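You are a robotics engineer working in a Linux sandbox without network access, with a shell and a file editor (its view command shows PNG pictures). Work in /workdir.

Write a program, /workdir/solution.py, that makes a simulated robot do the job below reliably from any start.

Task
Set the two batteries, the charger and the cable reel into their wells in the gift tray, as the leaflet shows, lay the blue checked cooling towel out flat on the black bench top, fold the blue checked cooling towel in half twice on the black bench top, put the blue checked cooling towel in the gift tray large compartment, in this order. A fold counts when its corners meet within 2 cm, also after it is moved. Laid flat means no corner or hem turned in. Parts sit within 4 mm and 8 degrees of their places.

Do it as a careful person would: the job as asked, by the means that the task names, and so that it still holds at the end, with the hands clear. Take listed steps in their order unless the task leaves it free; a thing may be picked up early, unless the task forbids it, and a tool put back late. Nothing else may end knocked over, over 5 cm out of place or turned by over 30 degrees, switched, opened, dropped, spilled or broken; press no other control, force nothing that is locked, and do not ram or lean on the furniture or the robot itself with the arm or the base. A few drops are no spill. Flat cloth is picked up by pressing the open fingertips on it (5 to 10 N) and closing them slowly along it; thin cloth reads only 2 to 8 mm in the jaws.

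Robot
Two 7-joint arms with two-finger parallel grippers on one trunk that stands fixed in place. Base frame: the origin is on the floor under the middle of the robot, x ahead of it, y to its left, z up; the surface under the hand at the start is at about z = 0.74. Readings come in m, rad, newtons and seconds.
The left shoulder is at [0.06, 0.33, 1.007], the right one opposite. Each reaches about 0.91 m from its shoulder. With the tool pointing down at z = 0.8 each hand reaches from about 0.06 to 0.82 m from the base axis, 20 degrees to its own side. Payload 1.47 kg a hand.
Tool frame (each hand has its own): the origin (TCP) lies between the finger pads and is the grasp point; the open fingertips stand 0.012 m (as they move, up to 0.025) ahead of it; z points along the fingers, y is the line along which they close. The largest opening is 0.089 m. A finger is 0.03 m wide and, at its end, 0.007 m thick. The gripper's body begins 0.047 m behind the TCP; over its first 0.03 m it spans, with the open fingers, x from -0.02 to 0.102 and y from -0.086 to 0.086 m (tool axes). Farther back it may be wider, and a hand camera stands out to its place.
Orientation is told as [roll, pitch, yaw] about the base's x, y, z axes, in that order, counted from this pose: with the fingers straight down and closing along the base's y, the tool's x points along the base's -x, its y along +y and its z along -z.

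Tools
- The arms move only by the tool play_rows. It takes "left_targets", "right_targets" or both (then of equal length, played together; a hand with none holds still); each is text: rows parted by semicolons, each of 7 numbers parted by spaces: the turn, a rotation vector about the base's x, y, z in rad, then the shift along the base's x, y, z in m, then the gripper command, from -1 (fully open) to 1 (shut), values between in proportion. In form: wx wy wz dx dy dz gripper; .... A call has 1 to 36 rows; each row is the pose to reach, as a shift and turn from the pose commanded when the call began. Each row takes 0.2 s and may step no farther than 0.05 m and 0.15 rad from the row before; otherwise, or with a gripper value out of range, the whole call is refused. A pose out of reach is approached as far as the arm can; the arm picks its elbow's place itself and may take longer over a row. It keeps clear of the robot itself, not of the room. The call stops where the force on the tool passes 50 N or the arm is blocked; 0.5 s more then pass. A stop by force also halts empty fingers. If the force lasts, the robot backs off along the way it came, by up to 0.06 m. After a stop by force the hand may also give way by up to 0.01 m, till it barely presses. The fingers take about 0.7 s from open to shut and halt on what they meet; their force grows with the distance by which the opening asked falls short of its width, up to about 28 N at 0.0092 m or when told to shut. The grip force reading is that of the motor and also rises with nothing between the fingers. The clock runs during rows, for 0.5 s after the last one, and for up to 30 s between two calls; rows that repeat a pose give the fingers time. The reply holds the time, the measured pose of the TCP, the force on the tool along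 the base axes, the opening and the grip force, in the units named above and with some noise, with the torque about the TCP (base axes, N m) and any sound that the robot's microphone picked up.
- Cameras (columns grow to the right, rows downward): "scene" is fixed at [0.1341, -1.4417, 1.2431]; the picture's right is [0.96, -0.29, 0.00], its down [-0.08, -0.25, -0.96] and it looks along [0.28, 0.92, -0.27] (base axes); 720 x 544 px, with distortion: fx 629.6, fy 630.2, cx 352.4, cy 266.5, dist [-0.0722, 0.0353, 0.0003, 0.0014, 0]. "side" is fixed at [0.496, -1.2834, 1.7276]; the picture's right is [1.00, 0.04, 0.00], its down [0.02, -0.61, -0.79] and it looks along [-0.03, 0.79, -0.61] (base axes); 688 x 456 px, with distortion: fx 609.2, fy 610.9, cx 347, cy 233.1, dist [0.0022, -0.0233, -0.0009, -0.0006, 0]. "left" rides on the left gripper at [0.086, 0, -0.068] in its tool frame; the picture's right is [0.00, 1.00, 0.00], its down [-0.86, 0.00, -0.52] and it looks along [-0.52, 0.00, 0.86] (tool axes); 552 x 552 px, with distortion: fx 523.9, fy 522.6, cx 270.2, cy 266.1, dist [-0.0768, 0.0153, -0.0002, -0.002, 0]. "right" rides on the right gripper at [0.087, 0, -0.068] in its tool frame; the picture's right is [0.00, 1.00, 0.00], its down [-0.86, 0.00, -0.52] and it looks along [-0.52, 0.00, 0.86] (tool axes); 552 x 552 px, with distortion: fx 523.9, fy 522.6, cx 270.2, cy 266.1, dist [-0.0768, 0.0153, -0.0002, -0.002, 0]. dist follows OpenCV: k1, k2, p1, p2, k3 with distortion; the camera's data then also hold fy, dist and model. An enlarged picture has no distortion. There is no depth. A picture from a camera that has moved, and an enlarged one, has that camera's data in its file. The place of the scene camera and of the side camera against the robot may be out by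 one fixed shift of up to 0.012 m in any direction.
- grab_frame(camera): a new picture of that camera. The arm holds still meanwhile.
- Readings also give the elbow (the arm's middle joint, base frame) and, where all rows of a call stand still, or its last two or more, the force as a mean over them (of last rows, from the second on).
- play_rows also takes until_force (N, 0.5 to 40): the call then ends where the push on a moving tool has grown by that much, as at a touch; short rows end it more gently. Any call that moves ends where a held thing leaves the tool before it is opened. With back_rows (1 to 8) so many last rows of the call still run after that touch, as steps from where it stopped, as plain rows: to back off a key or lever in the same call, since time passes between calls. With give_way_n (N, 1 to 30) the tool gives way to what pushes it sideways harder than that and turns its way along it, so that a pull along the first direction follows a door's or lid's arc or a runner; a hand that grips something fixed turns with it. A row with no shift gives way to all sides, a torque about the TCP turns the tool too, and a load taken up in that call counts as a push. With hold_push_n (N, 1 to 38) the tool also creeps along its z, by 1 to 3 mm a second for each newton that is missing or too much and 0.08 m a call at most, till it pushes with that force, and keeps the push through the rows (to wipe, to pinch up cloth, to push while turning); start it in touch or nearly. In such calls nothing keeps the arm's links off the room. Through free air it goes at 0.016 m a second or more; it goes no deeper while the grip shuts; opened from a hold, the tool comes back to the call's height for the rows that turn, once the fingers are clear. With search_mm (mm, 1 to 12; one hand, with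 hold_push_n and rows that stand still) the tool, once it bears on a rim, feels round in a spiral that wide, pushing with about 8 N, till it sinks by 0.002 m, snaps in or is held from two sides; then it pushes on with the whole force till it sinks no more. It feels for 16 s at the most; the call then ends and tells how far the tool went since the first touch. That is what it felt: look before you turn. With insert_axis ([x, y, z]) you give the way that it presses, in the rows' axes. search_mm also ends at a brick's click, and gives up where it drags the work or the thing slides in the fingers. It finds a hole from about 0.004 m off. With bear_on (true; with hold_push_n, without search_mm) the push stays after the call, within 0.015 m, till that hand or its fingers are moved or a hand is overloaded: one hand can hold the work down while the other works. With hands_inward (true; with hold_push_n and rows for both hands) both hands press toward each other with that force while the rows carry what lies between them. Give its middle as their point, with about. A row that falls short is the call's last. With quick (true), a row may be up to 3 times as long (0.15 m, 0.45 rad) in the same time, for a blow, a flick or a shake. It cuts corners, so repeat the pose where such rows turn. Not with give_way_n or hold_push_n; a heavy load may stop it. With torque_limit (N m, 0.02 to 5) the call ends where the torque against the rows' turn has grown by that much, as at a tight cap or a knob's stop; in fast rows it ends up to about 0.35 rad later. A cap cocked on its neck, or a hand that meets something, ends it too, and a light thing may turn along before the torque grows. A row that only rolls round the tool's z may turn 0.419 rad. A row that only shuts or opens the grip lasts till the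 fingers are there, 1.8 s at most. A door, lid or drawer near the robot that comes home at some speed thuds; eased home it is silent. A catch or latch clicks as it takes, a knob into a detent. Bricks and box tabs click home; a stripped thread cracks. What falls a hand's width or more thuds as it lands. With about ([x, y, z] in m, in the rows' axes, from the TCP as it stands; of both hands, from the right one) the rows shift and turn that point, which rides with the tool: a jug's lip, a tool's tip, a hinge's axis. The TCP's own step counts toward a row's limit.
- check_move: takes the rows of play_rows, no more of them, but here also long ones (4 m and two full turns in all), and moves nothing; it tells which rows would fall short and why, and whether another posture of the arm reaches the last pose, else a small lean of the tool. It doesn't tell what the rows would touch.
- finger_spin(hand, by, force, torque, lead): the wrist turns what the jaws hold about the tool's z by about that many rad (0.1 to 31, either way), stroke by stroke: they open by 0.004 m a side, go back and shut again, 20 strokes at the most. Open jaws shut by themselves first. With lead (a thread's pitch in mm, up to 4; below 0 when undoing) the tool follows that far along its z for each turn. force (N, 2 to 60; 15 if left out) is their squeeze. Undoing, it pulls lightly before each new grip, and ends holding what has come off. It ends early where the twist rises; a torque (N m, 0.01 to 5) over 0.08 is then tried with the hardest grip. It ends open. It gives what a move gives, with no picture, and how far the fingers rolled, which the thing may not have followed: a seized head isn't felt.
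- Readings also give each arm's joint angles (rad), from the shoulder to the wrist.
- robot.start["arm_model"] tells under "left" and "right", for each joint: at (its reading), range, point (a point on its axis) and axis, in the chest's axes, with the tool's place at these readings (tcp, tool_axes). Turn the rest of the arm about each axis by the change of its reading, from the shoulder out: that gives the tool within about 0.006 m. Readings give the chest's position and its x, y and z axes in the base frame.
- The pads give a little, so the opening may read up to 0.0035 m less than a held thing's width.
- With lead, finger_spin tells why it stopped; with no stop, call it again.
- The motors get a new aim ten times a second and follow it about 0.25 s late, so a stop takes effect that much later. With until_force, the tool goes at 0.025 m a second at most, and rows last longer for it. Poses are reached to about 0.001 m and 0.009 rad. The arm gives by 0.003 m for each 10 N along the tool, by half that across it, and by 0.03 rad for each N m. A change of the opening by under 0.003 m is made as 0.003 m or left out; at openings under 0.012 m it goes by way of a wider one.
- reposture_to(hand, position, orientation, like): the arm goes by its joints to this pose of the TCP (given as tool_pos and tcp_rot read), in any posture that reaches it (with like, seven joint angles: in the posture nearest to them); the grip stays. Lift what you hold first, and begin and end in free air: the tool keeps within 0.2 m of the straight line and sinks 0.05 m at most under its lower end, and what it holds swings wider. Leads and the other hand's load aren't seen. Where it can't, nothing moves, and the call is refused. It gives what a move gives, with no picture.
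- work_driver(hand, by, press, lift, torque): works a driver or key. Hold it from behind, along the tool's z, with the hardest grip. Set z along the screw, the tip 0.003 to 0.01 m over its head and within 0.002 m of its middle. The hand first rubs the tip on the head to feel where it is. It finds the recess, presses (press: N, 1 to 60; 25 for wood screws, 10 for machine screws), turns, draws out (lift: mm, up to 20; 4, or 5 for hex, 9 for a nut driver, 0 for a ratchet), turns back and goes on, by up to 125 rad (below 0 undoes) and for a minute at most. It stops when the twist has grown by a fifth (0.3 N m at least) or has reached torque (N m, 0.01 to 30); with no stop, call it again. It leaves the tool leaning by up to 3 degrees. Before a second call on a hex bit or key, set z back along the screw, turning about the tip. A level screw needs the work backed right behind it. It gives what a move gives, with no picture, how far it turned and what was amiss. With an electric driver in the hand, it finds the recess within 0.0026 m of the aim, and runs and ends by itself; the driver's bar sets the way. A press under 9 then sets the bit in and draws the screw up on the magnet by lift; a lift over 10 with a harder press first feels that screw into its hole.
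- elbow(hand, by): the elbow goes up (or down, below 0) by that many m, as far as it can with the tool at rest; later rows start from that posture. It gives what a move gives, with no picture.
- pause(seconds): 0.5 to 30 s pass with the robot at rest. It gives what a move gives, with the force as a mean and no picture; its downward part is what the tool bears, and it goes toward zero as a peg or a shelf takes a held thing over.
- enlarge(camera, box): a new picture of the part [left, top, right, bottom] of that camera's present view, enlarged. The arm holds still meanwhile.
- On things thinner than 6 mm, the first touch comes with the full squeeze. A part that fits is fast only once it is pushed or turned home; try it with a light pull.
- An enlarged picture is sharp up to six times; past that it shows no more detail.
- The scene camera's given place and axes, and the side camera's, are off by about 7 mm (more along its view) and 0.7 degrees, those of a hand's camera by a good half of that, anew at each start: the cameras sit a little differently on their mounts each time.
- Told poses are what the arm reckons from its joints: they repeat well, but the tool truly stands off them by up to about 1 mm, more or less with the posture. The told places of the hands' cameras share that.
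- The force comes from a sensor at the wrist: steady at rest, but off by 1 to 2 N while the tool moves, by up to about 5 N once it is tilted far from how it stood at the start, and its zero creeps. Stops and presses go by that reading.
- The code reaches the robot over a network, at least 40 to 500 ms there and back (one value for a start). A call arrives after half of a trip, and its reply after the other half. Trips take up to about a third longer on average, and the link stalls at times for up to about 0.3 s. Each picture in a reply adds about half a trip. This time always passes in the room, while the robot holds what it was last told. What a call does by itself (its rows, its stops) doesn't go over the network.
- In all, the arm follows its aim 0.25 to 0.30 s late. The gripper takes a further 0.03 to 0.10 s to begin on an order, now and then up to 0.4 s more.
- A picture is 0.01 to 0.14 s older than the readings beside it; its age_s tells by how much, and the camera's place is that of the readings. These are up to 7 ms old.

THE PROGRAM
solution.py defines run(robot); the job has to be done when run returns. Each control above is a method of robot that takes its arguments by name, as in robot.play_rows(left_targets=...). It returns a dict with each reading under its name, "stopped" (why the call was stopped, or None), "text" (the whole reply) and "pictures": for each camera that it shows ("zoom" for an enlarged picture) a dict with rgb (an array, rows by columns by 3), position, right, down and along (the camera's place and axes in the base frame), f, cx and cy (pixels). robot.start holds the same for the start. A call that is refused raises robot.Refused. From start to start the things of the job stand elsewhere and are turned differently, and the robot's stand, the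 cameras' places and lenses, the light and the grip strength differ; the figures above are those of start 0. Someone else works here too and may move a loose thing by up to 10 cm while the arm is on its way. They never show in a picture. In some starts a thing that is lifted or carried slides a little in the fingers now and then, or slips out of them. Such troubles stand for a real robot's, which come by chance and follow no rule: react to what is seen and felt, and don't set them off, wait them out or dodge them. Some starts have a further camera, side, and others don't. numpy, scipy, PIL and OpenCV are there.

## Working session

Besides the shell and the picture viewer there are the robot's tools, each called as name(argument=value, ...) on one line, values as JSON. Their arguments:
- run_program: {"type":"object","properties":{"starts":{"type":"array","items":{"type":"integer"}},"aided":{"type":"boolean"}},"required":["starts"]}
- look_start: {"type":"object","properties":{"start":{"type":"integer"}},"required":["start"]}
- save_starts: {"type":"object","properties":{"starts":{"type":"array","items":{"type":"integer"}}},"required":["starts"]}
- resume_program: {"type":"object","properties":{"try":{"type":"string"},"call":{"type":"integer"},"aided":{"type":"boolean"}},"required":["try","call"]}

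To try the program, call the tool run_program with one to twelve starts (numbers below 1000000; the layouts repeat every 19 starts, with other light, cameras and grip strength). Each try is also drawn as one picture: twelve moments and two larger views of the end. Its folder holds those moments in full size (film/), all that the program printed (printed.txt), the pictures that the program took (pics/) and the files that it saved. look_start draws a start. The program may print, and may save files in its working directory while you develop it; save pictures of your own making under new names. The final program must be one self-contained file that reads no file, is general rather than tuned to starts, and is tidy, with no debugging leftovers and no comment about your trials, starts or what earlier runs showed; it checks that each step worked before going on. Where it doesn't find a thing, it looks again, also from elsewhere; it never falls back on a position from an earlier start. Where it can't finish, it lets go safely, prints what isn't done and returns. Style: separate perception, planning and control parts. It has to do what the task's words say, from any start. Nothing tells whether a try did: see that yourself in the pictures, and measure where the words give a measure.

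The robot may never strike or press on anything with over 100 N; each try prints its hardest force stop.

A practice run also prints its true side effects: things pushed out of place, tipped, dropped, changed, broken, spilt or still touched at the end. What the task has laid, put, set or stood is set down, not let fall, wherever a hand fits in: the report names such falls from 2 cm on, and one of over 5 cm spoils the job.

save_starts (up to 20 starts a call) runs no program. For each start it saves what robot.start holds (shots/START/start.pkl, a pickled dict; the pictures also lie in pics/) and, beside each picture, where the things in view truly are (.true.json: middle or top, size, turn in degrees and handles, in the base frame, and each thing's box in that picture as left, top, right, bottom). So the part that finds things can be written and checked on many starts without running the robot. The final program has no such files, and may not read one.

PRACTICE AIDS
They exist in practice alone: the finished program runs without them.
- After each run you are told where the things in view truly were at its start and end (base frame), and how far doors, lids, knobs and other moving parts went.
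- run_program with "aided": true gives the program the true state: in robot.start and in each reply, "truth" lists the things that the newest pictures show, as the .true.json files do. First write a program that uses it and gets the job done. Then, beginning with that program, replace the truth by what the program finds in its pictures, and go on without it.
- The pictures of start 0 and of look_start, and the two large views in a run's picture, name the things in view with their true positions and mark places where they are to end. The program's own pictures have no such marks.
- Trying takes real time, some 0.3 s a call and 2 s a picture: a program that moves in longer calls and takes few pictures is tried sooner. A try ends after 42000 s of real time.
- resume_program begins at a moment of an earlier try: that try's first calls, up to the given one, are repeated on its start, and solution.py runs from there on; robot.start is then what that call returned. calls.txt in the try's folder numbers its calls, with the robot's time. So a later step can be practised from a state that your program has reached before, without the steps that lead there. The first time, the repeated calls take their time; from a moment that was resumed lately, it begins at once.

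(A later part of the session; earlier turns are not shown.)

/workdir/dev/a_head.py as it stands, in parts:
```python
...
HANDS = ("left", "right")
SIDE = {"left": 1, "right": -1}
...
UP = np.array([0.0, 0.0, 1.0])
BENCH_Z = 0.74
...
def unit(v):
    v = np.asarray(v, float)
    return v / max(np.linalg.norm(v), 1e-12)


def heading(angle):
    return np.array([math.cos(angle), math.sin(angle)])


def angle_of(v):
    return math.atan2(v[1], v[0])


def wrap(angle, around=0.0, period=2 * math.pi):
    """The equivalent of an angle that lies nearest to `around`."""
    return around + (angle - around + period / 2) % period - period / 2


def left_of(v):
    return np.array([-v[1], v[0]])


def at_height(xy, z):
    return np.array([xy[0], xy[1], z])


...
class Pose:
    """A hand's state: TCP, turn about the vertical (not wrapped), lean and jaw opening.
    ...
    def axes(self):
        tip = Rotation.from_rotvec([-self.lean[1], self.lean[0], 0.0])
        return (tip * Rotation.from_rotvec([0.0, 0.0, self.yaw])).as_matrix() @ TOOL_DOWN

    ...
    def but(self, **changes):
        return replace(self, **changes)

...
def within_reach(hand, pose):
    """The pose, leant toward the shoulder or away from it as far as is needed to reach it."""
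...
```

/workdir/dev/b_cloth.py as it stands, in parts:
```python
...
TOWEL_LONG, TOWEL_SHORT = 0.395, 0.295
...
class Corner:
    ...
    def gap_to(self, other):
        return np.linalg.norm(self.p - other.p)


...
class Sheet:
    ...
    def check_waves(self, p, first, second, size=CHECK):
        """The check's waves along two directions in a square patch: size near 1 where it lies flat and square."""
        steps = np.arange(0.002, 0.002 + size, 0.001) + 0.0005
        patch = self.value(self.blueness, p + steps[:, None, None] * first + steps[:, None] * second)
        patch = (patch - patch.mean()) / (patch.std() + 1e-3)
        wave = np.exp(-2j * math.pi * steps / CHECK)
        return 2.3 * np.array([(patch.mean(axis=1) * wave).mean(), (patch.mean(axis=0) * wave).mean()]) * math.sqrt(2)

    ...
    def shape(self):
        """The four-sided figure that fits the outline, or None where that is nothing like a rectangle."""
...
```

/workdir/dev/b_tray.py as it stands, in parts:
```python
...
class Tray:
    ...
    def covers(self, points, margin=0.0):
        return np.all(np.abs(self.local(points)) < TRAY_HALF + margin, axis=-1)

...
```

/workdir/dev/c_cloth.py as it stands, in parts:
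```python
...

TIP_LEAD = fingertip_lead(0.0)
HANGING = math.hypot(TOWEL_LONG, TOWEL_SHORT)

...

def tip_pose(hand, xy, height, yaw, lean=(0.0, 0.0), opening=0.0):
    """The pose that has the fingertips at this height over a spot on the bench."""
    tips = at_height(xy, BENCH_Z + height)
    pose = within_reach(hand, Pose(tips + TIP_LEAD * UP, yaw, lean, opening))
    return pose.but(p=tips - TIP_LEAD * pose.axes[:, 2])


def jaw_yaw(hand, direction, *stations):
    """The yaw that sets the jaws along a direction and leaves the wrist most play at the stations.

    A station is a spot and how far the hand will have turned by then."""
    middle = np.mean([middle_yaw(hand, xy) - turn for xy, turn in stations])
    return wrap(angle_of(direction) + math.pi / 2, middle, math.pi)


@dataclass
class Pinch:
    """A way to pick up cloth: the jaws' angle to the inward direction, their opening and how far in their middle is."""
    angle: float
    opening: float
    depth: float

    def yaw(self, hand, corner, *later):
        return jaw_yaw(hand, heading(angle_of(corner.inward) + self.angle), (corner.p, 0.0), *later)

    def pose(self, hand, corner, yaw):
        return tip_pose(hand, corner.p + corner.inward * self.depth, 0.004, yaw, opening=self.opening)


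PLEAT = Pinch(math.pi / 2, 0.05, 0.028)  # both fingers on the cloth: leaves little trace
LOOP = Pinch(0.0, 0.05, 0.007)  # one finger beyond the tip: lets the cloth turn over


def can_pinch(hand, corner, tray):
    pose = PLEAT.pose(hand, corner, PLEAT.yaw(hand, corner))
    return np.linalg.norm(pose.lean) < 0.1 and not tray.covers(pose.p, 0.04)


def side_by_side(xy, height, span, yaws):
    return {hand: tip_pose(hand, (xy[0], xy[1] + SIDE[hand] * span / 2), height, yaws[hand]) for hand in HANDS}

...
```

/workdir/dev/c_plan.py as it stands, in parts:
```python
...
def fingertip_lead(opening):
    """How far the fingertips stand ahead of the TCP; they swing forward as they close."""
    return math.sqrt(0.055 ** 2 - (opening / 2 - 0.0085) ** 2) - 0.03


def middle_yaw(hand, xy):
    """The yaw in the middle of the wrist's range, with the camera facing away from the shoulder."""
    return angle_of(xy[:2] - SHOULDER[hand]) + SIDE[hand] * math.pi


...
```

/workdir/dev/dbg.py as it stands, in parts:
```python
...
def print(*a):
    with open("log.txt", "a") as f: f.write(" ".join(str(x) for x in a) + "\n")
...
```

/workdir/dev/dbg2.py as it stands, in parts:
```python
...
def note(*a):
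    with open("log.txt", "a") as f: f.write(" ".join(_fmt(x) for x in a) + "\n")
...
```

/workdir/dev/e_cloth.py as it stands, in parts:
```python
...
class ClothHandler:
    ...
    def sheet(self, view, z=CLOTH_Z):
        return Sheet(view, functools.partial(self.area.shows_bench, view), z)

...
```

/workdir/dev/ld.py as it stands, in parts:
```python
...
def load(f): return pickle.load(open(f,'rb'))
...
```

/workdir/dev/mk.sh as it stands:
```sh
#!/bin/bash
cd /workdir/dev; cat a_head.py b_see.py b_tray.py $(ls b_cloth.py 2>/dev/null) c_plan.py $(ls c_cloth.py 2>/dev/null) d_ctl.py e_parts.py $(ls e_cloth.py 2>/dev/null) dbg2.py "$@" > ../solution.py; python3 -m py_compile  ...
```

```bash
cd /workdir/dev; cat dbg.py; cat env.py t8.py t11.py ld.py x4.py x2.py; ls ../runs
```

```text
import time, pickle
T0 = time.time()
def print(*a):
    with open("log.txt", "a") as f: f.write(" ".join(str(x) for x in a) + "\n")
CAM_AT = np.array([0.0865, 0, -0.068]); CAM_TILT = 0.544
def view_pose(target, dist, yaw, tilt=CAM_TILT, opening=FULL_OPENING):
    pose = Pose(np.zeros(3), yaw, heading(yaw) * tilt, opening)
    R = pose.axes; along = R @ np.array([-0.5177, 0, 0.8556])
    return pose.but(p=np.array(target) - dist * along - R @ CAM_AT)
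class X(Arms):
    n = 0
    def __init__(s, robot):
        Arms.__init__(s, robot)
        for h, sg in (('left', 1), ('right', -1)):
            j7 = robot.start[h + '_joint angles'][6]
            s.pose[h].yaw = wrap(s.pose[h].yaw, sg * (math.pi - 0.3 + j7))
            if s.opening(h) < 0.012 and robot.start[h + '_grip_force'] > 10: s.pose[h].opening = 0.
    def move(s, paths, **k):
        paths = {h: [within_reach(h, q) for q in ([p] if isinstance(p, Pose) else p)] for h, p in paths.items()} if 'hold_push_n' not in k else paths
        r = Arms.move(s, paths, **k)
        for h, p in paths.items():
            g = p if isinstance(p, Pose) else p[-1]
            if not r and 'hold_push_n' not in k and (np.linalg.norm(g.p - s.pose[h].p) > 0.009 or g.turn_to(s.pose[h]) > 0.04): print('SHORT', h, g.p.round(3), round(g.yaw,2), g.lean.round(2), s.pose[h].p.round(3), round(s.pose[h].yaw,2), s.pose[h].lean.round(2), s.reading[h+'_joint angles'])
        if r and 'changed by as much' not in r: print('STOP', r)
        return r
    def snap(s, cam, tag=''):
        r = s.robot.grab_frame(camera=cam)
        pic = dict(r['pictures'][cam]); pic['truth'] = r.get('truth'); pic['pose'] = {h: vars(p) for h, p in s.pose.items()}
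        pickle.dump(pic, open('snap_%03d_%s%s.pkl' % (s.n, cam, tag), 'wb')); s.n += 1
        t = [t for t in r.get('truth', []) if 'towel' in t['name']]
        if t:
            s.tw = t[0]; s.cs = np.array(t[0]['own_corners'])
            print('  snap', s.n - 1, cam, tag, *[str(v).replace(' ','') if k in ('own_corners', 'lies_open', 'top_z') else (k, v) for k, v in t[0].items() if k not in ('name', 'centre', 'corners')])
        return pic
    def rd(s, tag=''):
        r = s.reading
        print(tag, 't', r['clock'], 'real %.0f' % (time.time() - T0), *[str((h[0], r[h + '_tool_pos'], round(s.pose[h].yaw, 2), r[h + '_force'], r[h + '_opening'])).replace(' ','') for h in HANDS])
    def pinch(s, spots, opening=0.035, force=7, n=6):
        s.move({h: Pose(at_height(p, 0.80), y, opening=opening) for h, (p, y) in spots.items()})
        s.move({h: s.pose[h].at_z(0.769) for h in spots})
        s.move({h: s.pose[h] for h in spots}, settle=1, hold_push_n=force)
        s.rd('touch')
        s.move({h: s.pose[h].but(opening=0.) for h in spots}, jaw=opening / n, settle=1, hold_push_n=force)
        s.rd('pinched')
TIP = 0.025
def tip_pose(p, yaw, lean=(0, 0), opening=0.):
    q = Pose(p, yaw, lean, opening)
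    return q.shifted(-TIP * q.axes[:, 2])
YL, YR = 1.5 * math.pi, -1.5 * math.pi
YAW = {'left': YL, 'right': YR}
def seq(ps): return {h: [p[h] for p in ps] for h in ps[0]}
def look(a, x, y, dist=0.5):
    a.move({'left': view_pose([x, y, 0.74], dist, math.pi * 1.5, 0.4), 'right': Pose([0.4, -0.38, 1.0], -4.7)})
    a.snap('left')
def zoom(a, h, box=(176, 270, 376, 470), tag=''):
    r = a.robot.enlarge(camera=h, box=list(box))
    pic = dict(r['pictures']['zoom']); pic['truth'] = r.get('truth')
    pickle.dump(pic, open('snap_%03d_z%s%s.pkl' % (a.n, h[0], tag), 'wb')); a.n += 1
    t = [t for t in r.get('truth') or [] if 'towel' in t['name']]
    if t: a.cs = np.array(t[0]['own_corners'])
def home(a):
    for h, s in (('left', 1), ('right', -1)):
        a.swing(h, Pose([0.45, 0.33 * s, 0.95], 4.0 * s)); print(h, a.reading[h + '_joint angles'], a.reading['clock'])
def jaw_yaw(h, inward, near): return wrap(angle_of(inward) + math.pi / 2, near, math.pi)
def grab(a, spots, depth=0.032, w=0.05, force=7, z0=0.769):
    ps = {h: Pose(at_height(c[:2] + i * (depth - w / 2), z0), jaw_yaw(h, i, near), opening=w) for h, (c, i, near) in spots.items()}
    a.move({h: [p.at_z(0.85), p] for h, p in ps.items()})
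    a.move({h: a.pose[h] for h in ps}, settle=1, hold_push_n=force); a.rd('touch')
    for _ in range(3):
        if not a.move({h: a.pose[h].but(opening=0.) for h in ps}, jaw=0.007, hold_push_n=force): break
        for h in ps: a.pose[h].opening = a.opening(h)
    a.rd('pinched')
    return ps
def arc(a, start, goal, turn, lean, rise, zend=0.012):
    def at(t, z, l):
        return {h: tip_pose(at_height(start[h].p[:2] + (goal[h] - start[h].p[:2]) * t, 0.74 + z), start[h].yaw + turn[h] * min(1, t / 0.9), lean[h] * l) for h in start}
    return seq([at(0.06, 0.3 * rise, 0), at(0.25, 0.8 * rise, 0.3), at(0.5, rise, 0.6), at(0.75, 0.8 * rise, 0.9), at(0.92, 0.35 * rise, 1), at(1.0, zend, 1)])
def release(a, hs, w=0.04):
    a.move({h: a.pose[h].but(opening=w) for h in hs}, jaw=0.015)
    a.move({h: a.pose[h].shifted([0, 0, 0.1]) for h in hs})
def stack(a, h, c, inward, near, depth, w, force, t0=0., t1=0., n=8, tag=''):
    y = jaw_yaw(h, inward, near); s = c[:2] + inward * (depth - w / 2)
    def at(z, t, o): return tip_pose(at_height(s, z), y, -inward * t, o)
    a.move({h: [at(0.82, t0, w), at(0.749, t0, w)]})
    a.move({h: a.pose[h]}, settle=2, hold_push_n=force); a.rd('touch' + tag)
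    z = (a.pose[h].p + TIP * a.pose[h].axes[:, 2])[2]
    zoom(a, h, (126, 200, 426, 500))
    for _ in range(3):
        if not a.move({h: at(z, t1, 0.)}, jaw=w / n, hold_push_n=force): break
        a.pose[h].opening = a.opening(h)
    a.rd('pinched'); zoom(a, h)

def scoop(a, h, c, inward, near, depth, w, thick, force=10, n=8):
    y = jaw_yaw(h, inward, near); s = c[:2] + inward * (depth - w / 2)
    def at(z, o): return tip_pose(at_height(s, z), y, -inward * thick / (max(o, 0.018) + 0.007), o)
    a.move({h: [at(0.82, w), at(0.746 + thick, w)]})
    a.move({h: a.pose[h]}, settle=2, hold_push_n=force); a.rd('touch'); print(a.reading[h + '_wrist_torque'])
    z = (a.pose[h].p + TIP * a.pose[h].axes[:, 2])[2]
    zoom(a, h, (126, 200, 426, 500))
    for _ in range(3):
        o0 = a.opening(h)
        if not a.move({h: [at(z + 0.002 * (1 - o / w), o) for o in np.linspace(w, 0, n + 1) if o < o0 - 0.002 or o == 0]}, hold_push_n=force): break
        a.pose[h].opening = a.opening(h)
    a.rd('pinched'); zoom(a, h)
    return {h: Pose(at_height(s, z), y)}
def px(pic, P):
    d = np.asarray(P) - pic['position']; z = d @ pic['along']
    return pic['cx'] + pic['f'] * (d @ pic['right']) / z, pic['cy'] + pic['f'] * (d @ pic['down']) / z
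def peek(a, h, c, yaw, tag='', tilt=-0.35, dist=0.2, half=80):
    q = view_pose(c, dist, yaw, tilt)
    a.move({h: [a.pose[h].at_z(max(a.pose[h].p[2], 0.82)), q]})
    zoom(a, h, (270 - half, 266 - half, 270 + half, 266 + half), tag)
import sys; sys.path.insert(0,'/workdir/dev')
from ld import *
import os,time
for _f in ('a_head','b_see','b_tray','b_cloth','c_plan','c_cloth'):
    if os.path.exists('/workdir/dev/%s.py'%_f): exec(compile(open('/workdir/dev/%s.py'%_f).read(),_f,'exec'))
np.set_printoptions(precision=4,suppress=True,linewidth=160)
def draw(sh, tw=None, half=None):
    im=np.clip(sh.rgb[...,::-1]*(0.5+0.5*sh.known[...,None]),0,255).astype(np.uint8).copy()
    px=lambda p: tuple(int(round(v)) for v in (np.asarray(p)[:2]-sh.origin)/sh.cell)
    for p,s in zip(sh.outline,sh.sure): cv2.circle(im,px(p),0,(0,255,0) if s else (0,0,255),1)
    if tw:
        for c in tw['own_corners']: cv2.circle(im,px(c),3,(255,0,255),-1)
    for c in sh.corners:
        for d in (heading(angle_of(c.inward)+.785),heading(angle_of(c.inward)-.785)): cv2.line(im,px(c.p),px(c.p+d*.03),(0,160,255),2)
    if sh.shape: cv2.polylines(im,[np.array([px(p) for p in sh.shape.points])],True,(0,0,255),1)
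    if len(sh.outline):
        m=(sh.outline.max(0)+sh.outline.min(0))/2; h=int((half or np.ptp(sh.outline,axis=0).max()/2+.03)/sh.cell); cx,cy=px(m)
        im=cv2.copyMakeBorder(im,h,h,h,h,0)[cy:cy+2*h,cx:cx+2*h]
    else: m=sh.origin+340*sh.cell; h=340
    im=cv2.resize(im.transpose(1,0,2)[::-1,::-1],(400,400),interpolation=cv2.INTER_AREA).copy()
    for c in sh.corners:
        q=200-(c.p-m)[::-1]/sh.cell/h*200; cv2.putText(im,'%.2f b%.0f'%(c.score,c.blunt*1000),(int(np.clip(q[0]-30,0,320)),int(np.clip(q[1]-8,30,390))),0,.45,(0,255,255),1)
    if sh.shape: cv2.putText(im,'%s r%.0f b%s'%((sh.shape.sides*1000).round().astype(int),sh.shape.ragged*1000,[round(c.blunt*1000) for c in sh.shape.corners]),(4,394),0,.45,(255,255,255),1)
    return im
from env import *
import re
ims=[];lab=[]
for a in sys.argv[3:]:
    run,nums=a.split(':'); r,s=run.split('s')
    d='/workdir/runs/%s_start%s'%(r,s)
    st=glob.glob(d+'/state.pkl')
    for n in nums.split(','):
        f=glob.glob(d+'/snap_%03d_*.pkl'%int(n))[0]
        p=load(f); v=View(p,p.get('mount',np.zeros(6)))
        allow=lambda g:g[...,0]>.2
        if 'area' in p:
            A=WorkArea(p['area'][0],Tray(*p['area'][1:])); allow=lambda g:A.shows_bench(v,g)
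        sh=Sheet(v,allow)
        ims.append(draw(sh,tw(p))); lab.append('%s:%s A%.2f'%(run,n,sh.area/TOWEL_LONG/TOWEL_SHORT))
mont('/workdir/v/a.jpg',ims,int(sys.argv[1]),int(sys.argv[2]),labels=lab)
from env import *
ims=[];lab=[]
for a in sys.argv[3:]:
    run,nums=a.split(':'); r,s=run.split('s')
    for n in nums.split(','):
        n,*k=n.split('/')
        p=load(glob.glob('/workdir/runs/%s_start%s/snap_%03d_*.pkl'%(r,s,int(n)))[0]); v=View(p,p.get('mount',np.zeros(6)))
        cs=np.array(tw(p)['own_corners']); mid=v.on_level(v.middle,.741)[0]
        for c in ([cs[int(j)] for j in k[0]] if k else [cs[np.argmin(np.linalg.norm(cs[:,:2]-mid,axis=1))]]):
            g=(np.arange(300)-149.5)*.0003; X,Y=np.meshgrid(c[0]-g,c[1]-g,indexing='ij')
            im=np.clip(v.sample(np.dstack([X,Y,X*0+.741]))[...,::-1]*1.1,0,255).astype(np.uint8).copy()
            q=v.on_level(v.pixels(c),.741)[0]; cv2.circle(im,(int(150-(q[1]-c[1])/.0003),int(150-(q[0]-c[0])/.0003)),3,(255,0,255),-1)
            ims.append(im); lab.append('%s:%s z%.0f'%(run,n,c[2]*1000-741))
mont('/workdir/v/a.jpg',ims,int(sys.argv[1]),int(sys.argv[2]),labels=lab)
import pickle, glob, numpy as np, cv2, sys
sys.path.insert(0,'/workdir/dev')
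from mont import mont
def load(f): return pickle.load(open(f,'rb'))
def proj(pic, P):
    d = np.asarray(P,float) - pic['position']
    z = d @ pic['along']; x = d @ pic['right'] / z; y = d @ pic['down'] / z
    k1, k2, p1, p2, k3 = pic.get('dist', np.zeros(5))
    r2 = x * x + y * y; k = 1 + k1 * r2 + k2 * r2 ** 2 + k3 * r2 ** 3
    xd = x * k + 2 * p1 * x * y + p2 * (r2 + 2 * x * x); yd = y * k + p1 * (r2 + 2 * y * y) + 2 * p2 * x * y
    return np.stack([pic['cx'] + pic['f'] * xd, pic['cy'] + pic.get('fy', pic['f']) * yd],-1)
def tw(pic):
    t=[t for t in pic.get('truth') or [] if 'towel' in t['name']]
    return t[0] if t else None
def ortho(pic, c, half=0.25, res=0.001, z=0.741):
    n=int(2*half/res); g=(np.arange(n)-n/2+0.5)*res
    X,Y=np.meshgrid(c[0]-g,c[1]-g,indexing='ij')
    uv=proj(pic,np.stack([X,Y,np.full_like(X,z)],-1)).astype(np.float32)
    return cv2.remap(pic['rgb'][...,::-1],uv[...,0],uv[...,1],cv2.INTER_CUBIC)
def marked(pic):
    im=np.ascontiguousarray(pic['rgb'][...,::-1]).copy(); t=tw(pic)
    if t:
        for i,q in enumerate(proj(pic,t['own_corners'])):
            q=tuple(int(np.clip(v,-1e4,1e4)) for v in q); cv2.circle(im,q,4,(0,0,255),1); cv2.putText(im,str(i),(q[0]+4,q[1]-4),0,0.5,(0,0,255),1)
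    return im
if __name__=='__main__':
    fs=[f for a in sys.argv[3:] for f in sorted(glob.glob(a))]
    mont('/workdir/v/a.jpg',[marked(load(f)) for f in fs],int(sys.argv[1]),int(sys.argv[2]),labels=[f.split('/')[-2][4:]+' '+f.split('/')[-1][5:-4] for f in fs])
def run(robot):
    b = resumed_bench(robot); a = b.arms
    h = 'left'; inward = a.pose[h].axes[:, 1] * np.sign(a.pose[h].axes[0, 1])
    zoom(a, h, (126, 230, 426, 530))
    for o in (0.025, 0.013, 0.007, 0.0):
        r = a.move({h: a.pose[h].shifted(inward * (a.opening(h) - o) / 2).but(opening=o)}, jaw=0.007, hold_push_n=7)
        note(o, a.opening(h), a.force(h), a.pose[h].p[2] * 1000); zoom(a, h, (126, 230, 426, 530))
    a.move({h: a.pose[h].shifted(0.03 * UP)}); zoom(a, h, (126, 230, 426, 530))
def run(robot):
    b = Bench(robot); a = b.arms
    b.park("left"); b.locate_tray()
    b.search_parts(lambda parts: len(parts) >= 4); b.calibrate("right"); b.locate_tray()
    t = b.tray; note('tray', t.centre, t.yaw)
    for x in (-0.073, 0.044):
        for yaw in (-math.pi / 2, -1.5 * math.pi):
            a.travel({"right": viewpoint("right", t.points([x, -0.0995, 0.756]), 0.2, yaw)}, clear=0.86); b.eyes.look("right")
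    for w, dy in ((WELLS[0], 0), (WELLS[1], 0), (WELLS[1], 0.001), (WELLS[1], -0.001), (WELLS[2], 0), (WELLS[3], 0)):
        s = t.seat(w); o = w[0].width
        p = Pose(s.p + [0, dy, 0], -math.pi / 2, opening=o)
        a.travel({"right": p.at_z(0.81)}); b.eyes.look("right")
        a.move({"right": p.at_z(0.79)}); a.move({"right": p.at_z(0.762)}, step=0.003, until_force=3.5)
        note(w[0].name, dy, a.opening("right"), "tip z %.4f" % (a.pose["right"].p[2] - fingertip_lead(o)), a.reading["right_wrist_torque"])
        a.move({"right": p.at_z(0.81)})
    for o in (0.018, 0.046):
        p = Pose(t.points([0, 0.05, 0.8]), -math.pi / 2, opening=o)
        a.travel({"right": p}); a.move({"right": p.at_z(0.78)}); a.move({"right": p.at_z(0.76)}, step=0.003, until_force=3.5)
        note("floor", o, "tip z %.4f" % (a.pose["right"].p[2] - fingertip_lead(o)))
        a.move({"right": p.at_z(0.81)})
002_start0
003_start0
004_start0
005_start1
005_start10
005_start12
005_start14
005_start2
005_start3
005_start4
005_start5
005_start6
005_start7
005_start8
005_start9
006_start16
006_start18
007_start16
007_start18
008_start18
009_start18
010_start18
011_start18
012_start18
013_start18
014_start18
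015_start18
016_start18
017_start18
018_start10
018_start12
018_start6
018_start7
019_start18
020_start0
020_start1
020_start12
020_start16
020_start18
020_start3
020_start4
020_start6
020_start7
020_start9
021_start0
021_start6
022_start3
023_start0
023_start10
023_start2
023_start5
023_start6
023_start8
024_start1
024_start11
024_start4
024_start7
025_start0
025_start1
025_start12
025_start18
025_start3
026_start0
027_start0
028_start0
028_start11
028_start18
028_start3
```

```bash
cd /workdir; ls runs/017_start18 runs/015_start18 runs/028_start0 | head -120; cat dev/e1.py; cat runs/028_start0/log.txt | tail -40
```

```text
runs/015_start18:
calls.txt
film
film.png
log.txt
pics
printed.txt
snap_000_zl.pkl
snap_001_zr.pkl
snap_002_left.pkl
snap_003_right.pkl
snap_004_left.pkl
snap_005_zl.pkl
snap_006_left.pkl
snap_007_side.pkl
snap_008_left.pkl
solution.py

runs/017_start18:
calls.txt
film
film.png
log.txt
pics
printed.txt
snap_000_zl.pkl
snap_001_zl.pkl
snap_002_left.pkl
snap_003_left.pkl
snap_004_zr.pkl
snap_005_zr.pkl
snap_006_right.pkl
snap_007_side.pkl
snap_008_side.pkl
snap_009_right.pkl
snap_010_right.pkl
solution.py

runs/028_start0:
calls.txt
film
film.png
log.txt
pics
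printed.txt
snap_000_right.pkl
snap_001_right.pkl
snap_002_right.pkl
snap_003_right.pkl
snap_004_right.pkl
snap_005_right.pkl
snap_006_right.pkl
snap_007_right.pkl
snap_008_right.pkl
snap_009_right.pkl
snap_010_right.pkl
snap_011_left.pkl
snap_012_left.pkl
snap_013_left.pkl
snap_014_left.pkl
snap_015_left.pkl
snap_016_left.pkl
snap_017_left.pkl
snap_018_right.pkl
snap_019_right.pkl
snap_020_right.pkl
snap_021_right.pkl
snap_022_right.pkl
snap_023_right.pkl
snap_024_right.pkl
snap_025_right.pkl
snap_026_right.pkl
snap_027_right.pkl
snap_028_right.pkl
snap_029_right.pkl
snap_030_right.pkl
snap_031_right.pkl
snap_032_right.pkl
snap_033_right.pkl
snap_034_right.pkl
snap_035_left.pkl
snap_036_left.pkl
snap_037_left.pkl
snap_038_left.pkl
snap_039_left.pkl
snap_040_right.pkl
snap_041_right.pkl
snap_042_right.pkl
snap_043_right.pkl
snap_044_left.pkl
snap_045_left.pkl
snap_046_right.pkl
snap_047_right.pkl
snap_048_right.pkl
snap_049_right.pkl
snap_050_left.pkl
solution.py
state.pkl
def comfy(h, q):
    w = q.p[:2] - 0.247 * q.axes[:2, 2] - SHOULDER[h]
    return arm_stretch(h, q) < 0.62 and np.linalg.norm(w) > 0.2
def run(robot):
    a = X(robot)
    T = {}
    def upd(tr):
        for t in tr or []:
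            T[t['name'] + (str(t['centre']) if 'battery' in t['name'] else '')] = t
    upd(robot.start['truth'])
    a.move({'left': view_pose([0.5, 0.27, 0.74], 0.56, math.pi), 'right': view_pose([0.48, -0.33, 0.74], 0.56, -math.pi)}); a.rd('survey')
    upd(a.snap('right', 'S')['truth']); upd(a.snap('left', 'S')['truth'])
    a.move({'left': Pose([0.4, 0.45, 1.1], math.pi), 'right': view_pose([0.46, -0.03, 0.74], 0.5, -math.pi)})
    upd(a.snap('right', 'S')['truth'])
    c = np.array(T['cable reel']['centre'])
    for h, s in (('right', -1), ('left', 1)):
        for yaw, dist, off in ((math.pi, 0.36, 0.1), (math.pi, 0.17, 0), (1.5 * math.pi, 0.17, 0), (1.5 * math.pi, 0.36, -0.1), (0.5 * math.pi, 0.36, 0.1), (0.5 * math.pi, 0.17, 0)):
            for tilt in (0.25, 0.4, 0.544, 0.1, 0.7, -0.1):
                q = view_pose(c + at_height(left_of(heading(s * yaw)) * off, 0), dist, s * yaw, tilt)
                if comfy(h, q): break
            else:
                print('skip', h, yaw, dist); continue
            a.move({h: q}); a.snap(h, 'C')
        a.move({h: Pose([0.42, 0.45 * s, 1.0], s * math.pi)})
    a.move({'right': view_pose(at_height(T['gift tray']['centre'], 0.74), 0.40, -math.pi)}); a.snap('right', 'T')
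    for k, t in T.items():
        if k[:6] in ('gift b', 'charge', 'cable '):
            y = math.radians(t['yaw']) + (math.pi / 2 if 'batt' in k else 0)
            y = wrap(y, -math.pi, math.pi)
            a.move({'right': [a.pose['right'].at_z(max(0.9, a.pose['right'].p[2])), Pose(at_height(t['centre'], 0.9), y), Pose(at_height(t['centre'], 0.83), y)]}); a.snap('right', 'H')
            print(k, a.reading['right_joint angles'])
second 40 ((1.229 0.418) (0.590 0.388))
hover right 41 [0.411 0.036] [0.3   0.142] 2.010 1.144
pinched 2.700
  span 0.375 0.070
  span 0.383 0.260
  span 0.391 0.820
  span 0.399 0.920
  span 0.407 1.670
< lay_triangle snap 42 t 334 real 444 None
second 42 ((1.387 0.359))
hover right 43 [0.477 0.067] [-1.481 -0.03 ] 0.083 1.341
pinched 2.700
  span 0.322 -0.400
  span 0.330 1.060
< lay_out snap 44 t 377 real 594 True
truth [[0.553,0.016,0.752],[0.272,0.032,0.761],[0.402,0.202,0.743],[0.448,0.32,0.745]] 0.390
survey 44 0.385 None
hover left 45 [0.448 0.321] [0. 0.] 1.531 1.012
pinched 6.000
< trail snap 46 t 413 real 685 None
second 46 ((1.301 0.309) (0.895 0.297) (0.472 0.177))
hover right 47 [0.31  0.164] [-1.835 -2.542] 1.752 1.240
pinched 3.200
  span 0.271 -0.500
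  span 0.279 -0.030
  span 0.287 0.230
  span 0.295 1.340
< lay_triangle snap 48 t 449 real 850 None
second 48 ((1.171 0.318))
hover right 49 [0.5   0.087] [0.399 1.486] 10.902 1.152
pinched 2.700
  span 0.277 0.370
  span 0.285 0.340
  span 0.293 0.190
  span 0.301 0.580
  span 0.309 0.810
  span 0.317 1.250
< lay_out snap 50 t 498 real 1019 True
the towel does not lie flat
truth [[0.285,0.132,0.743],[0.544,0.039,0.754],[0.394,0.222,0.745],[0.572,0.284,0.741]] 0.440
```

```bash
cd /workdir; sed -n 1,75p dev/b_see.py; cat runs/017_start18/log.txt | cut -c1-330; cat shots/18/*scene*.true.json 2>/dev/null | head -c 2500; ls shots/18
```

```text
# ---------------------------------------------------------------- perception: cameras

class View:
    """A picture and its camera. `mount` corrects the camera's place (shift, turn) on its hand."""

    def __init__(self, picture, mount=(0.0,) * 6):
        self.picture = picture
        told = np.column_stack([picture["right"], picture["down"], picture["along"]])
        self.centre = picture["position"] + told @ mount[:3]
        self.axes = told @ Rotation.from_rotvec(mount[3:]).as_matrix()
        self.focal = np.array([picture["f"], picture.get("fy", picture["f"])])
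        self.middle = np.array([picture["cx"], picture["cy"]])
        self.lens = np.array(picture.get("dist", np.zeros(5)), float)
        self.size = np.array(picture["rgb"].shape[1::-1])

    def rgb(self):
        """The picture without its colour cast, judged by its dull pixels."""
        rgb = self.picture["rgb"].astype(np.float32)
        sample = cv2.blur(rgb, (5, 5))[::4, ::4].reshape(-1, 3) + 1
        shares = sample / sample.mean(axis=1, keepdims=True)
        dull = (np.ptp(shares, axis=1) < 0.3) & (sample.min(axis=1) > 12) & (sample.max(axis=1) < 240)
        return rgb / np.median(shares[dull], axis=0) if dull.sum() > 200 else rgb

    def slopes(self, points):
        local = (np.asarray(points, float) - self.centre) @ self.axes
        return local[..., :2] / np.maximum(local[..., 2:], 1e-3)

    def pixels(self, points):
        x, y = np.moveaxis(np.clip(self.slopes(points), -1.2, 1.2), -1, 0)
        k1, k2, p1, p2, k3 = self.lens
        r2 = x * x + y * y
        radial = 1 + r2 * (k1 + r2 * (k2 + r2 * k3))
        bent = np.stack([x * radial + 2 * p1 * x * y + p2 * (r2 + 2 * x * x),
                         y * radial + 2 * p2 * x * y + p1 * (r2 + 2 * y * y)], axis=-1)
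        return self.middle + self.focal * bent

    def slopes_at(self, pixels):
        bent = (np.asarray(pixels, float).reshape(-1, 1, 2) - self.middle) / self.focal
        return cv2.undistortPoints(bent, np.eye(3), self.lens).reshape(-1, 2)

    def on_level(self, pixels, z):
        """Where the rays of these pixels meet the level plane at height z."""
        slopes = self.slopes_at(pixels)
        rays = np.column_stack([slopes, np.ones(len(slopes))]) @ self.axes.T
        return self.centre[:2] + rays[:, :2] * (z - self.centre[2]) / np.minimum(rays[:, 2:], -1e-3)

    def shows(self, points, margin=3):
        """Which points lie in the picture, clear of its border and of the open fingers."""
        pixels, slopes = self.pixels(points), self.slopes(points)
        inside = np.all((pixels >= margin) & (pixels <= self.size - 1 - margin), axis=-1)
        return inside & ~((slopes[..., 1] > 0.15) & (np.abs(slopes[..., 0]) > 0.33))

    def sample(self, points, image=None):
        """The colours (or the values of `image`) seen at a two-dimensional array of points."""
        at = self.pixels(points).astype(np.float32)
        return cv2.remap(self.rgb if image is None else image, at[..., 0], at[..., 1], cv2.INTER_LINEAR)


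# ---------------------------------------------------------------- perception: rigid parts

def rounded_cylinder(radius, length, edge):
    """Points on the rims of a cylinder that stands along z."""
    around = np.linspace(0, 2 * math.pi, 48, endpoint=False)
    return np.array([[*heading(a) * (radius - edge * (1 - math.cos(b))),
                      end * (length / 2 - edge * (1 - math.sin(b)))]
                     for a in around for b in (0.0, 0.8, 1.57) for end in (-1, 1)])


def rounded_box(size, edge):
    ball = np.array([unit(v) for v in itertools.product((0, 1, 2), repeat=3) if any(v)])
    corner = np.array(size) / 2 - edge + edge * ball
    return np.concatenate([corner * signs for signs in itertools.product((-1, 1), repeat=3)])
touch t 231.2 real 6 ('l',[0.555,0.2785,0.7643],3.14,[-1.2,0.2,3.4],0.0497) ('r',[0.4003,-0.3798,1.0001],-4.7,[-0.5,0.2,-0.1],0.0889)
[0.07, 0.06, 0.02]
pinched t 234.4 real 20 ('l',[0.5574,0.2832,0.7681],3.14,[-2.6,4.6,11.3],0.0072) ('r',[0.4002,-0.3798,1.0001],-4.7,[-0.3,0.2,0.0],0.0889)
over t 240.6 real 50 ('l',[0.5702,-0.0951,0.7777],3.14,[-0.4,0.1,0.5],0.0029) ('r',[0.4004,-0.3798,1.0],-4.7,[-0.3,-0.1,0.0],0.0889)
  snap 2 left  0.773 [[0.634,-0.093,0.741],[0.61,-0.083,0.75],[0.626,-0.092,0.765],[0.61,-0.09,0.756]] 0.26
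  snap 3 left  0.771 [[0.634,-0.093,0.743],[0.61,-0.082,0.75],[0.627,-0.092,0.763],[0.612,-0.09,0.754]] 0.26
touch t 260.1 real 80 ('l',[0.4508,0.3491,1.0002],4.0,[-0.3,0.1,0.2],0.0889) ('r',[0.5781,-0.0832,0.7653],-3.14,[-0.7,0.5,1.3],0.0544)
[-0.11, -0.11, -0.04]
pinched t 268.1 real 110 ('l',[0.4507,0.3491,1.0002],4.0,[-0.2,0.2,0.2],0.0889) ('r',[0.5822,-0.0871,0.7688],-3.13,[0.5,0.2,9.0],0.0076)
lift t 270.7 real 124 ('l',[0.4508,0.3491,1.0002],4.0,[-0.2,0.1,0.2],0.0889) ('r',[0.5761,-0.0732,0.8088],-3.15,[-0.3,0.3,-0.6],0.0032)
  snap 6 right  0.809 [[0.628,-0.081,0.778],[0.619,-0.075,0.786],[0.623,-0.081,0.799],[0.608,-0.081,0.8]] 0.23
lift t 274.5 real 148 ('l',[0.4509,0.349,1.0002],4.0,[-0.2,0.1,0.1],0.0889) ('r',[0.5789,0.0376,1.0242],-3.14,[-0.2,-0.1,-0.7],0.0032)
  snap 7 side  1.025 [[0.63,0.036,0.992],[0.63,0.04,0.999],[0.626,0.032,1.015],[0.612,0.032,1.016]] 0.07
  snap 8 side  1.015 [[0.668,-0.505,0.984],[0.671,-0.506,0.987],[0.662,-0.502,1.006],[0.66,-0.486,1.006]] 0.07
laid t 286.4 real 213 ('l',[0.4509,0.349,1.0001],4.0,[-0.1,0.1,0.1],0.0889) ('r',[0.462,-0.456,0.7875],-4.72,[1.1,-0.6,0.1],0.0032)
  snap 9 right  0.787 [[0.464,-0.507,0.755],[0.459,-0.506,0.761],[0.449,-0.5,0.773],[0.454,-0.484,0.775]] 0.24
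  snap 10 right  0.769 [[0.456,-0.509,0.751],[0.451,-0.51,0.754],[0.435,-0.502,0.753],[0.439,-0.49,0.749]] 0.26
pics
start.pkl
```

```bash
cd /workdir; awk '/^def run/,0' runs/017_start18/solution.py; awk '/^def run/,0' runs/015_start18/solution.py; cut -c1-250 runs/015_start18/log.txt; ls shots/18/pics; python3 -c "
import json,glob
f=glob.glob('shots/18/pics/*scene*true.json')[0]
d=json.load(open(f))
print(json.dumps([t for t in (d if isinstance(d,list) else d.get('things',d)) if 'towel' in t['name'] or 'tray' in t['name']]))"
```

```text
def run(robot):
    a = X(robot)
    ps = scoop(a, 'left', np.array([0.555, 0.287]), unit([0, -1]), 3.14, 0.035, 0.05, 0.003)
    a.move(arc(a, ps, {'left': np.array([0.573, -0.096 + 0.012])}, {'left': 0}, {'left': np.array([0, -0.3])}, 0.16, 0.02), step=0.025); a.rd('over')
    a.snap('left')
    release(a, ['left'])
    look(a, 0.55, 0.0, 0.35)
    a.move({'left': Pose([0.45, 0.35, 1.0], 4.0)})
    c = a.cs[0]
    ps = scoop(a, 'right', np.array([c[0] - 0.055, c[1]]), unit([0, 1]), -3.14, 0.038, 0.055, 0.0055)
    p = ps['right']
    a.move({'right': tip_pose(at_height(p.p[:2] + [0, 0.01], 0.79), p.yaw)}); a.rd('lift'); a.snap('right')
    a.move({'right': [tip_pose(at_height(p.p[:2] + [0, 0.06], 0.89), p.yaw), tip_pose(at_height(p.p[:2] + [0, 0.12], 1.0), p.yaw)]}, step=0.025); a.rd('lift'); a.snap('side')
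    x1 = 0.56 - 0.09; yy = -0.441 - 0.015
    a.move({'right': tip_pose([x1 + 0.2, yy, 0.99], YR)}, step=0.025, settle=3); a.snap('side')
    a.move({'right': [tip_pose([x1 + dx, yy, 0.744 + z], YR, (l, 0)) for dx, z, l in ((0.2, 0.2, 0), (0.16, 0.17, -0.2), (0.08, 0.11, -0.3), (0.02, 0.05, -0.3), (0, 0.02, -0.3))]}, step=0.02); a.rd('laid'); a.snap('right')
    release(a, ['right'])
    a.move({'right': view_pose([0.56, -0.441, 0.74], 0.33, YR, 0.3)}); a.snap('right')
def run(robot):
    a = X(robot)
    cs = np.array([[0.624,-0.097,0.749],[0.357,-0.085,0.741],[0.335,0.295,0.746],[0.616,0.285,0.748]])
    ps = grab(a, {'left': (cs[2], unit([1, -1]), 3.9), 'right': (cs[1], unit([1, 1]), -3.9)})
    zoom(a, 'left'); zoom(a, 'right'); print(a.cs)
    goal = {'left': a.cs[3][:2] + unit([-1, -1]) * 0.006, 'right': a.cs[0][:2] + unit([-1, 1]) * 0.016}
    a.move(arc(a, ps, goal, {'left': math.pi / 2, 'right': -math.pi / 2}, {'left': unit([1, 1]) * 0.1, 'right': unit([1, -1]) * 0.1}, 0.115), step=0.02); a.rd('over')
    a.snap('left'); a.snap('right')
    release(a, HANDS)
    look(a, 0.55, 0.1)
    cs = a.cs
    mid = (cs[2] + cs[3])[:2] / 2 + [-0.068, 0]; tgt = (cs[0] + cs[1])[:2] / 2 + [-0.068, 0]
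    ps = grab(a, {'left': (mid, unit([0, -1]), 3.14)}, depth=0.035, z0=0.772)
    zoom(a, 'left')
    a.move(arc(a, ps, {'left': tgt + [0, 0.018]}, {'left': 0}, {'left': np.array([0, -0.2])}, 0.16, 0.016), step=0.025); a.rd('over')
    a.snap('left'); a.snap('side')
    release(a, ['left'])
    look(a, 0.55, 0.0, 0.35)
touch t 202.7 real 13 ('l',[0.3394,0.2901,0.7643],3.93,[-1.0,0.3,2.9],0.0511) ('r',[0.3618,-0.0794,0.7646],-3.92,[-0.9,-0.2,2.6],0.049)
pinched t 206.9 real 26 ('l',[0.3415,0.289,0.7661],3.92,[-0.6,-2.8,7.6],0.0014) ('r',[0.3648,-0.0765,0.7661],-3.93,[1.2,2.2,8.5],0.0025)
[[ 0.617 -0.095  0.75 ]
 [ 0.359 -0.071  0.741]
 [ 0.341  0.289  0.744]
 [ 0.603  0.283  0.748]]
SHORT right [ 0.607 -0.085  0.777] -5.5 [ 0.07 -0.07] [ 0.604 -0.088  0.772] -5.49 [ 0.08 -0.08] [0.26, 0.7, 0.152, 1.63, 0.007, 0.862, 2.724]
over t 213.3 real 56 ('l',[0.5988,0.2815,0.7744],5.5,[-0.2,-0.1,1.8],0.0014) ('r',[0.6044,-0.0885,0.7724],-5.49,[-0.8,0.5,-0.1],0.0025)
  snap 2 left  0.768 [[0.632,-0.097,0.75],[0.608,-0.079,0.747],[0.597,0.28,0.752],[0.596,0.282,0.749]] 0.5
  snap 3 right  0.768 [[0.632,-0.097,0.75],[0.608,-0.079,0.747],[0.597,0.28,0.752],[0.596,0.282,0.749]] 0.5
  snap 4 left  0.756 [[0.635,-0.096,0.744],[0.608,-0.086,0.754],[0.609,0.283,0.752],[0.599,0.284,0.75]] 0.5
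touch t 230.8 real 84 ('l',[0.5363,0.2736,0.7677],3.14,[-0.5,0.1,0.1],0.0504) ('r',[0.4008,-0.3798,1.0003],-4.7,[-0.6,0.2,0.2],0.0889)
pinched t 234.0 real 96 ('l',[0.5381,0.2727,0.7671],3.14,[-0.8,-1.3,6.9],0.0025) ('r',[0.4007,-0.3799,1.0004],-4.7,[-0.4,0.1,0.4],0.0889)
over t 240.1 real 117 ('l',[0.5513,-0.0769,0.7756],3.15,[-0.4,0.3,0.6],0.0025) ('r',[0.4007,-0.3799,1.0003],-4.7,[-0.3,0.0,0.1],0.0889)
  snap 6 left  0.781 [[0.629,-0.089,0.746],[0.601,-0.07,0.753],[0.618,-0.077,0.757],[0.514,0.079,0.776]] 0.26
  snap 7 side  0.781 [[0.629,-0.089,0.746],[0.602,-0.07,0.753],[0.618,-0.077,0.757],[0.514,0.079,0.776]] 0.26
  snap 8 left  0.782 [[0.629,-0.089,0.746],[0.602,-0.07,0.754],[0.614,-0.081,0.76],[0.514,0.081,0.776]] 0.27
000_left.json
000_left.png
000_left.true.json
000_right.json
000_right.png
000_right.true.json
000_scene.json
000_scene.png
000_scene.true.json
000_side.json
000_side.png
000_side.true.json
[{"name": "blue checked cooling towel", "centre": [0.544, 0.193, 0.755], "corners": [[0.456, 0.261, 0.742], [0.466, 0.131, 0.759], [0.696, 0.15, 0.742], [0.699, 0.255, 0.741]], "top_z": 0.797, "own_corners": [[0.497, 0.253, 0.741], [0.434, 0.2, 0.741], [0.674, 0.188, 0.741], [0.699, 0.255, 0.741]], "lies_open": 0.31, "box": [169, 266, 265, 290]}, {"name": "gift tray large compartment", "top": [0.56, -0.441, 0.744], "size": [0.196, 0.244], "yaw": -90.0}, {"name": "gift tray", "centre": [0.56, -0.49, 0.755], "size": [0.3, 0.25, 0.03], "yaw": -90.0, "tilt": 0, "foot_top_z": [0.74, 0.77], "box": [249, 309, 445, 398]}]
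```

View /workdir/runs/017_start18/film.png

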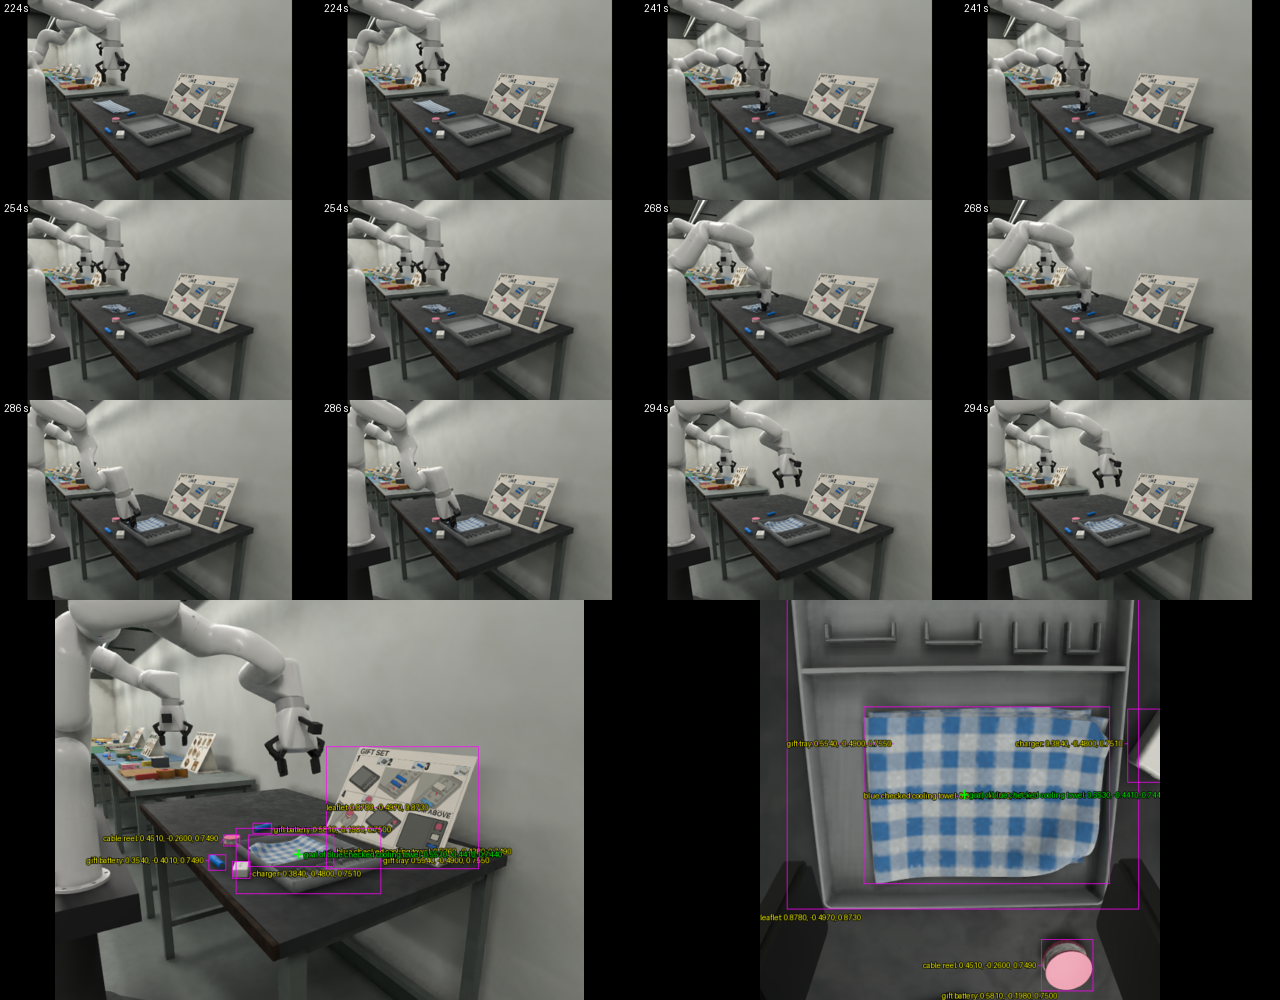

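```bash
cd /workdir/dev; mkdir -p old; cp c_cloth.py old/c_cloth_028.py; cp e_cloth.py old/e_cloth_028.py
python3 - <<'E'
s=open('c_cloth.py').read()
head=s[:s.index('def tip_pose')]
head=head.replace("TIP_LEAD = fingertip_lead(0.0)\n","")
body='''def tip_pose(hand, xy, height, yaw, lean=(0.0, 0.0), opening=0.0):
    """The pose that has the fingertips at this height over a spot on the bench."""
    tips, lead = at_height(xy, BENCH_Z + height), fingertip_lead(opening)
    pose = within_reach(hand, Pose(tips + lead * UP, yaw, lean, opening))
    return pose.but(p=tips - lead * pose.axes[:, 2])


def tips_of(pose):
    """Where the fingertips are, with their height counted from the bench."""
    return pose.p + fingertip_lead(pose.opening) * pose.axes[:, 2] - BENCH_Z * UP


def jaw_yaw(hand, spot, turn=0.0):
    """The yaw that sets the jaws across the cloth's edge and leaves the wrist most play for a turn."""
    return wrap(angle_of(spot.inward) + math.pi / 2, middle_yaw(hand, spot.p) - turn / 2, math.pi)


def leading_yaw(hand, spot):
    """The yaw that has the inner finger on the side from which the wrist can make every turn of a lay."""
    middle = middle_yaw(hand, spot.p)
    return np.clip(wrap(angle_of(spot.inward) - math.pi / 2, middle), middle - 2.8, middle + 2.8)


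@dataclass
class Grip:
    """A way to pinch cloth: the inner finger holds it down while the outer one sweeps its edge up into a loop.

    `depth` is how far inside the edge the inner finger stands, `thick` how thick the cloth lies there."""
    opening: float
    depth: float
    push: float
    thick: float

    def pose(self, hand, spot, yaw, opening, height):
        lean = -spot.inward * self.thick / (max(opening, 0.018) + 0.007)
        return tip_pose(hand, spot.p + spot.inward * (self.depth - opening / 2), height, yaw, lean, opening)

    def start(self, hand, spot, yaw):
        return self.pose(hand, spot, yaw, self.opening, 0.005 + self.thick)

    def closing(self, hand, spot, yaw, height):
        return [self.pose(hand, spot, yaw, opening, height + 0.0005 * (opening - self.opening) / self.opening)
                for opening in np.linspace(self.opening, 0.01 + self.thick, 7)[1:]]


CORNER_GRIP = Grip(0.05, 0.032, 7, 0.0)
TWO_LAYER_GRIP = Grip(0.05, 0.035, 10, 0.003)
FOUR_LAYER_GRIP = Grip(0.055, 0.038, 10, 0.0055)


def can_pinch(hand, corner, tray):
    pose = CORNER_GRIP.start(hand, corner, jaw_yaw(hand, corner))
    return np.linalg.norm(pose.lean) < 0.07 and not tray.covers(pose.p, 0.045)


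def side_by_side(xy, height, span, yaws):
    return {hand: tip_pose(hand, (xy[0], xy[1] + SIDE[hand] * span / 2), height, yaws[hand]) for hand in HANDS}


def as_paths(stations):
    return {hand: [poses[hand] for poses in stations] for hand in stations[0]}


def laying_line(start, end, length):
    """Places and heights along which a hanging cloth is laid down, dragging its lower end a little."""
    way = unit(end - start)
    return [(start, length + 0.03), (end - way * length, length - 0.01), (end - way * 0.03, 0.04), (end, 0.006)]


def fold_arc(hand, start, goal, turn, lean, rise, end_height):
    """The poses that take a held edge over to its goal, too low to lift the crease."""
    stations = ((0.06, 0.3 * rise, 0.0), (0.25, 0.8 * rise, 0.3), (0.5, rise, 0.6), (0.75, 0.8 * rise, 0.9),
                (0.92, 0.35 * rise, 1.0), (1.0, end_height, 1.0))
    origin = tips_of(start)[:2]
    return [tip_pose(hand, origin + (goal - origin) * share, height, start.yaw + turn * min(1.0, share / 0.9), lean * tip)
            for share, height, tip in stations]


def near_corners(sheet, area):
    """The two corners at the ends of the near long edge, by hand, if they are to be seen."""
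    corners = [corner for corner in sheet.corners if corner.score > 0.6]
    if sheet.shape and sheet.area > 0.8 * TOWEL_LONG * TOWEL_SHORT:
        corners += [corner for corner in sheet.shape.corners if corner.blunt < 0.02]
    for left, right in itertools.permutations(corners, 2):
        across = angle_of(left.p - right.p)
        if (abs(left.gap_to(right) - TOWEL_LONG + 0.02) < 0.04 and math.sin(across) > 0.3
                and left.inward @ heading(across - 2.36) > 0.9 and right.inward @ heading(across - 0.79) > 0.9
                and can_pinch("left", left, area.tray) and can_pinch("right", right, area.tray)):
            return {"left": left, "right": right}
    return None


def lies_on_top(sheet, corner, held):
    """Whether, of a towel folded along its diagonal from `held`, the half with this corner is the upper one."""
    along = heading(angle_of(corner.inward) + math.pi / 4)
    other = heading(angle_of(along) - 0.29)
    overlap = corner.p + 0.16 * along - 0.04 * left_of(along)
    strengths = [np.abs(sheet.check_waves(overlap - 0.045 * (way - left_of(way)), way, -left_of(way), 0.09)).sum()
                 for way in (along, other)]
    note("on top", strengths)
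    return strengths[0] > strengths[1]
'''
open('c_cloth.py','w').write(head+body)
E
python3 - <<'E'
import numpy as np, math
# triangle geometry: A=(0,0), D=(0,-.493)
B=np.array([-.236,-.316]);C=np.array([-.236,-.177]);D=np.array([0,-.493])
a=lambda v:math.degrees(math.atan2(v[1],v[0]))
print('BA',a(-B),'BD',a(D-B),'CA',a(-C),'CD',a(D-C))
cen=np.array([-.075,-.246]); al=-B/np.linalg.norm(B); l=np.array([-al[1],al[0]]); print((cen-B)@al,(cen-B)@l)
E
```

```text
BA 53.24632081446853 BD -36.86989764584402 CA 36.86989764584402 CD -53.24632081446853
0.15242362152597883 -0.08710935426752492
```

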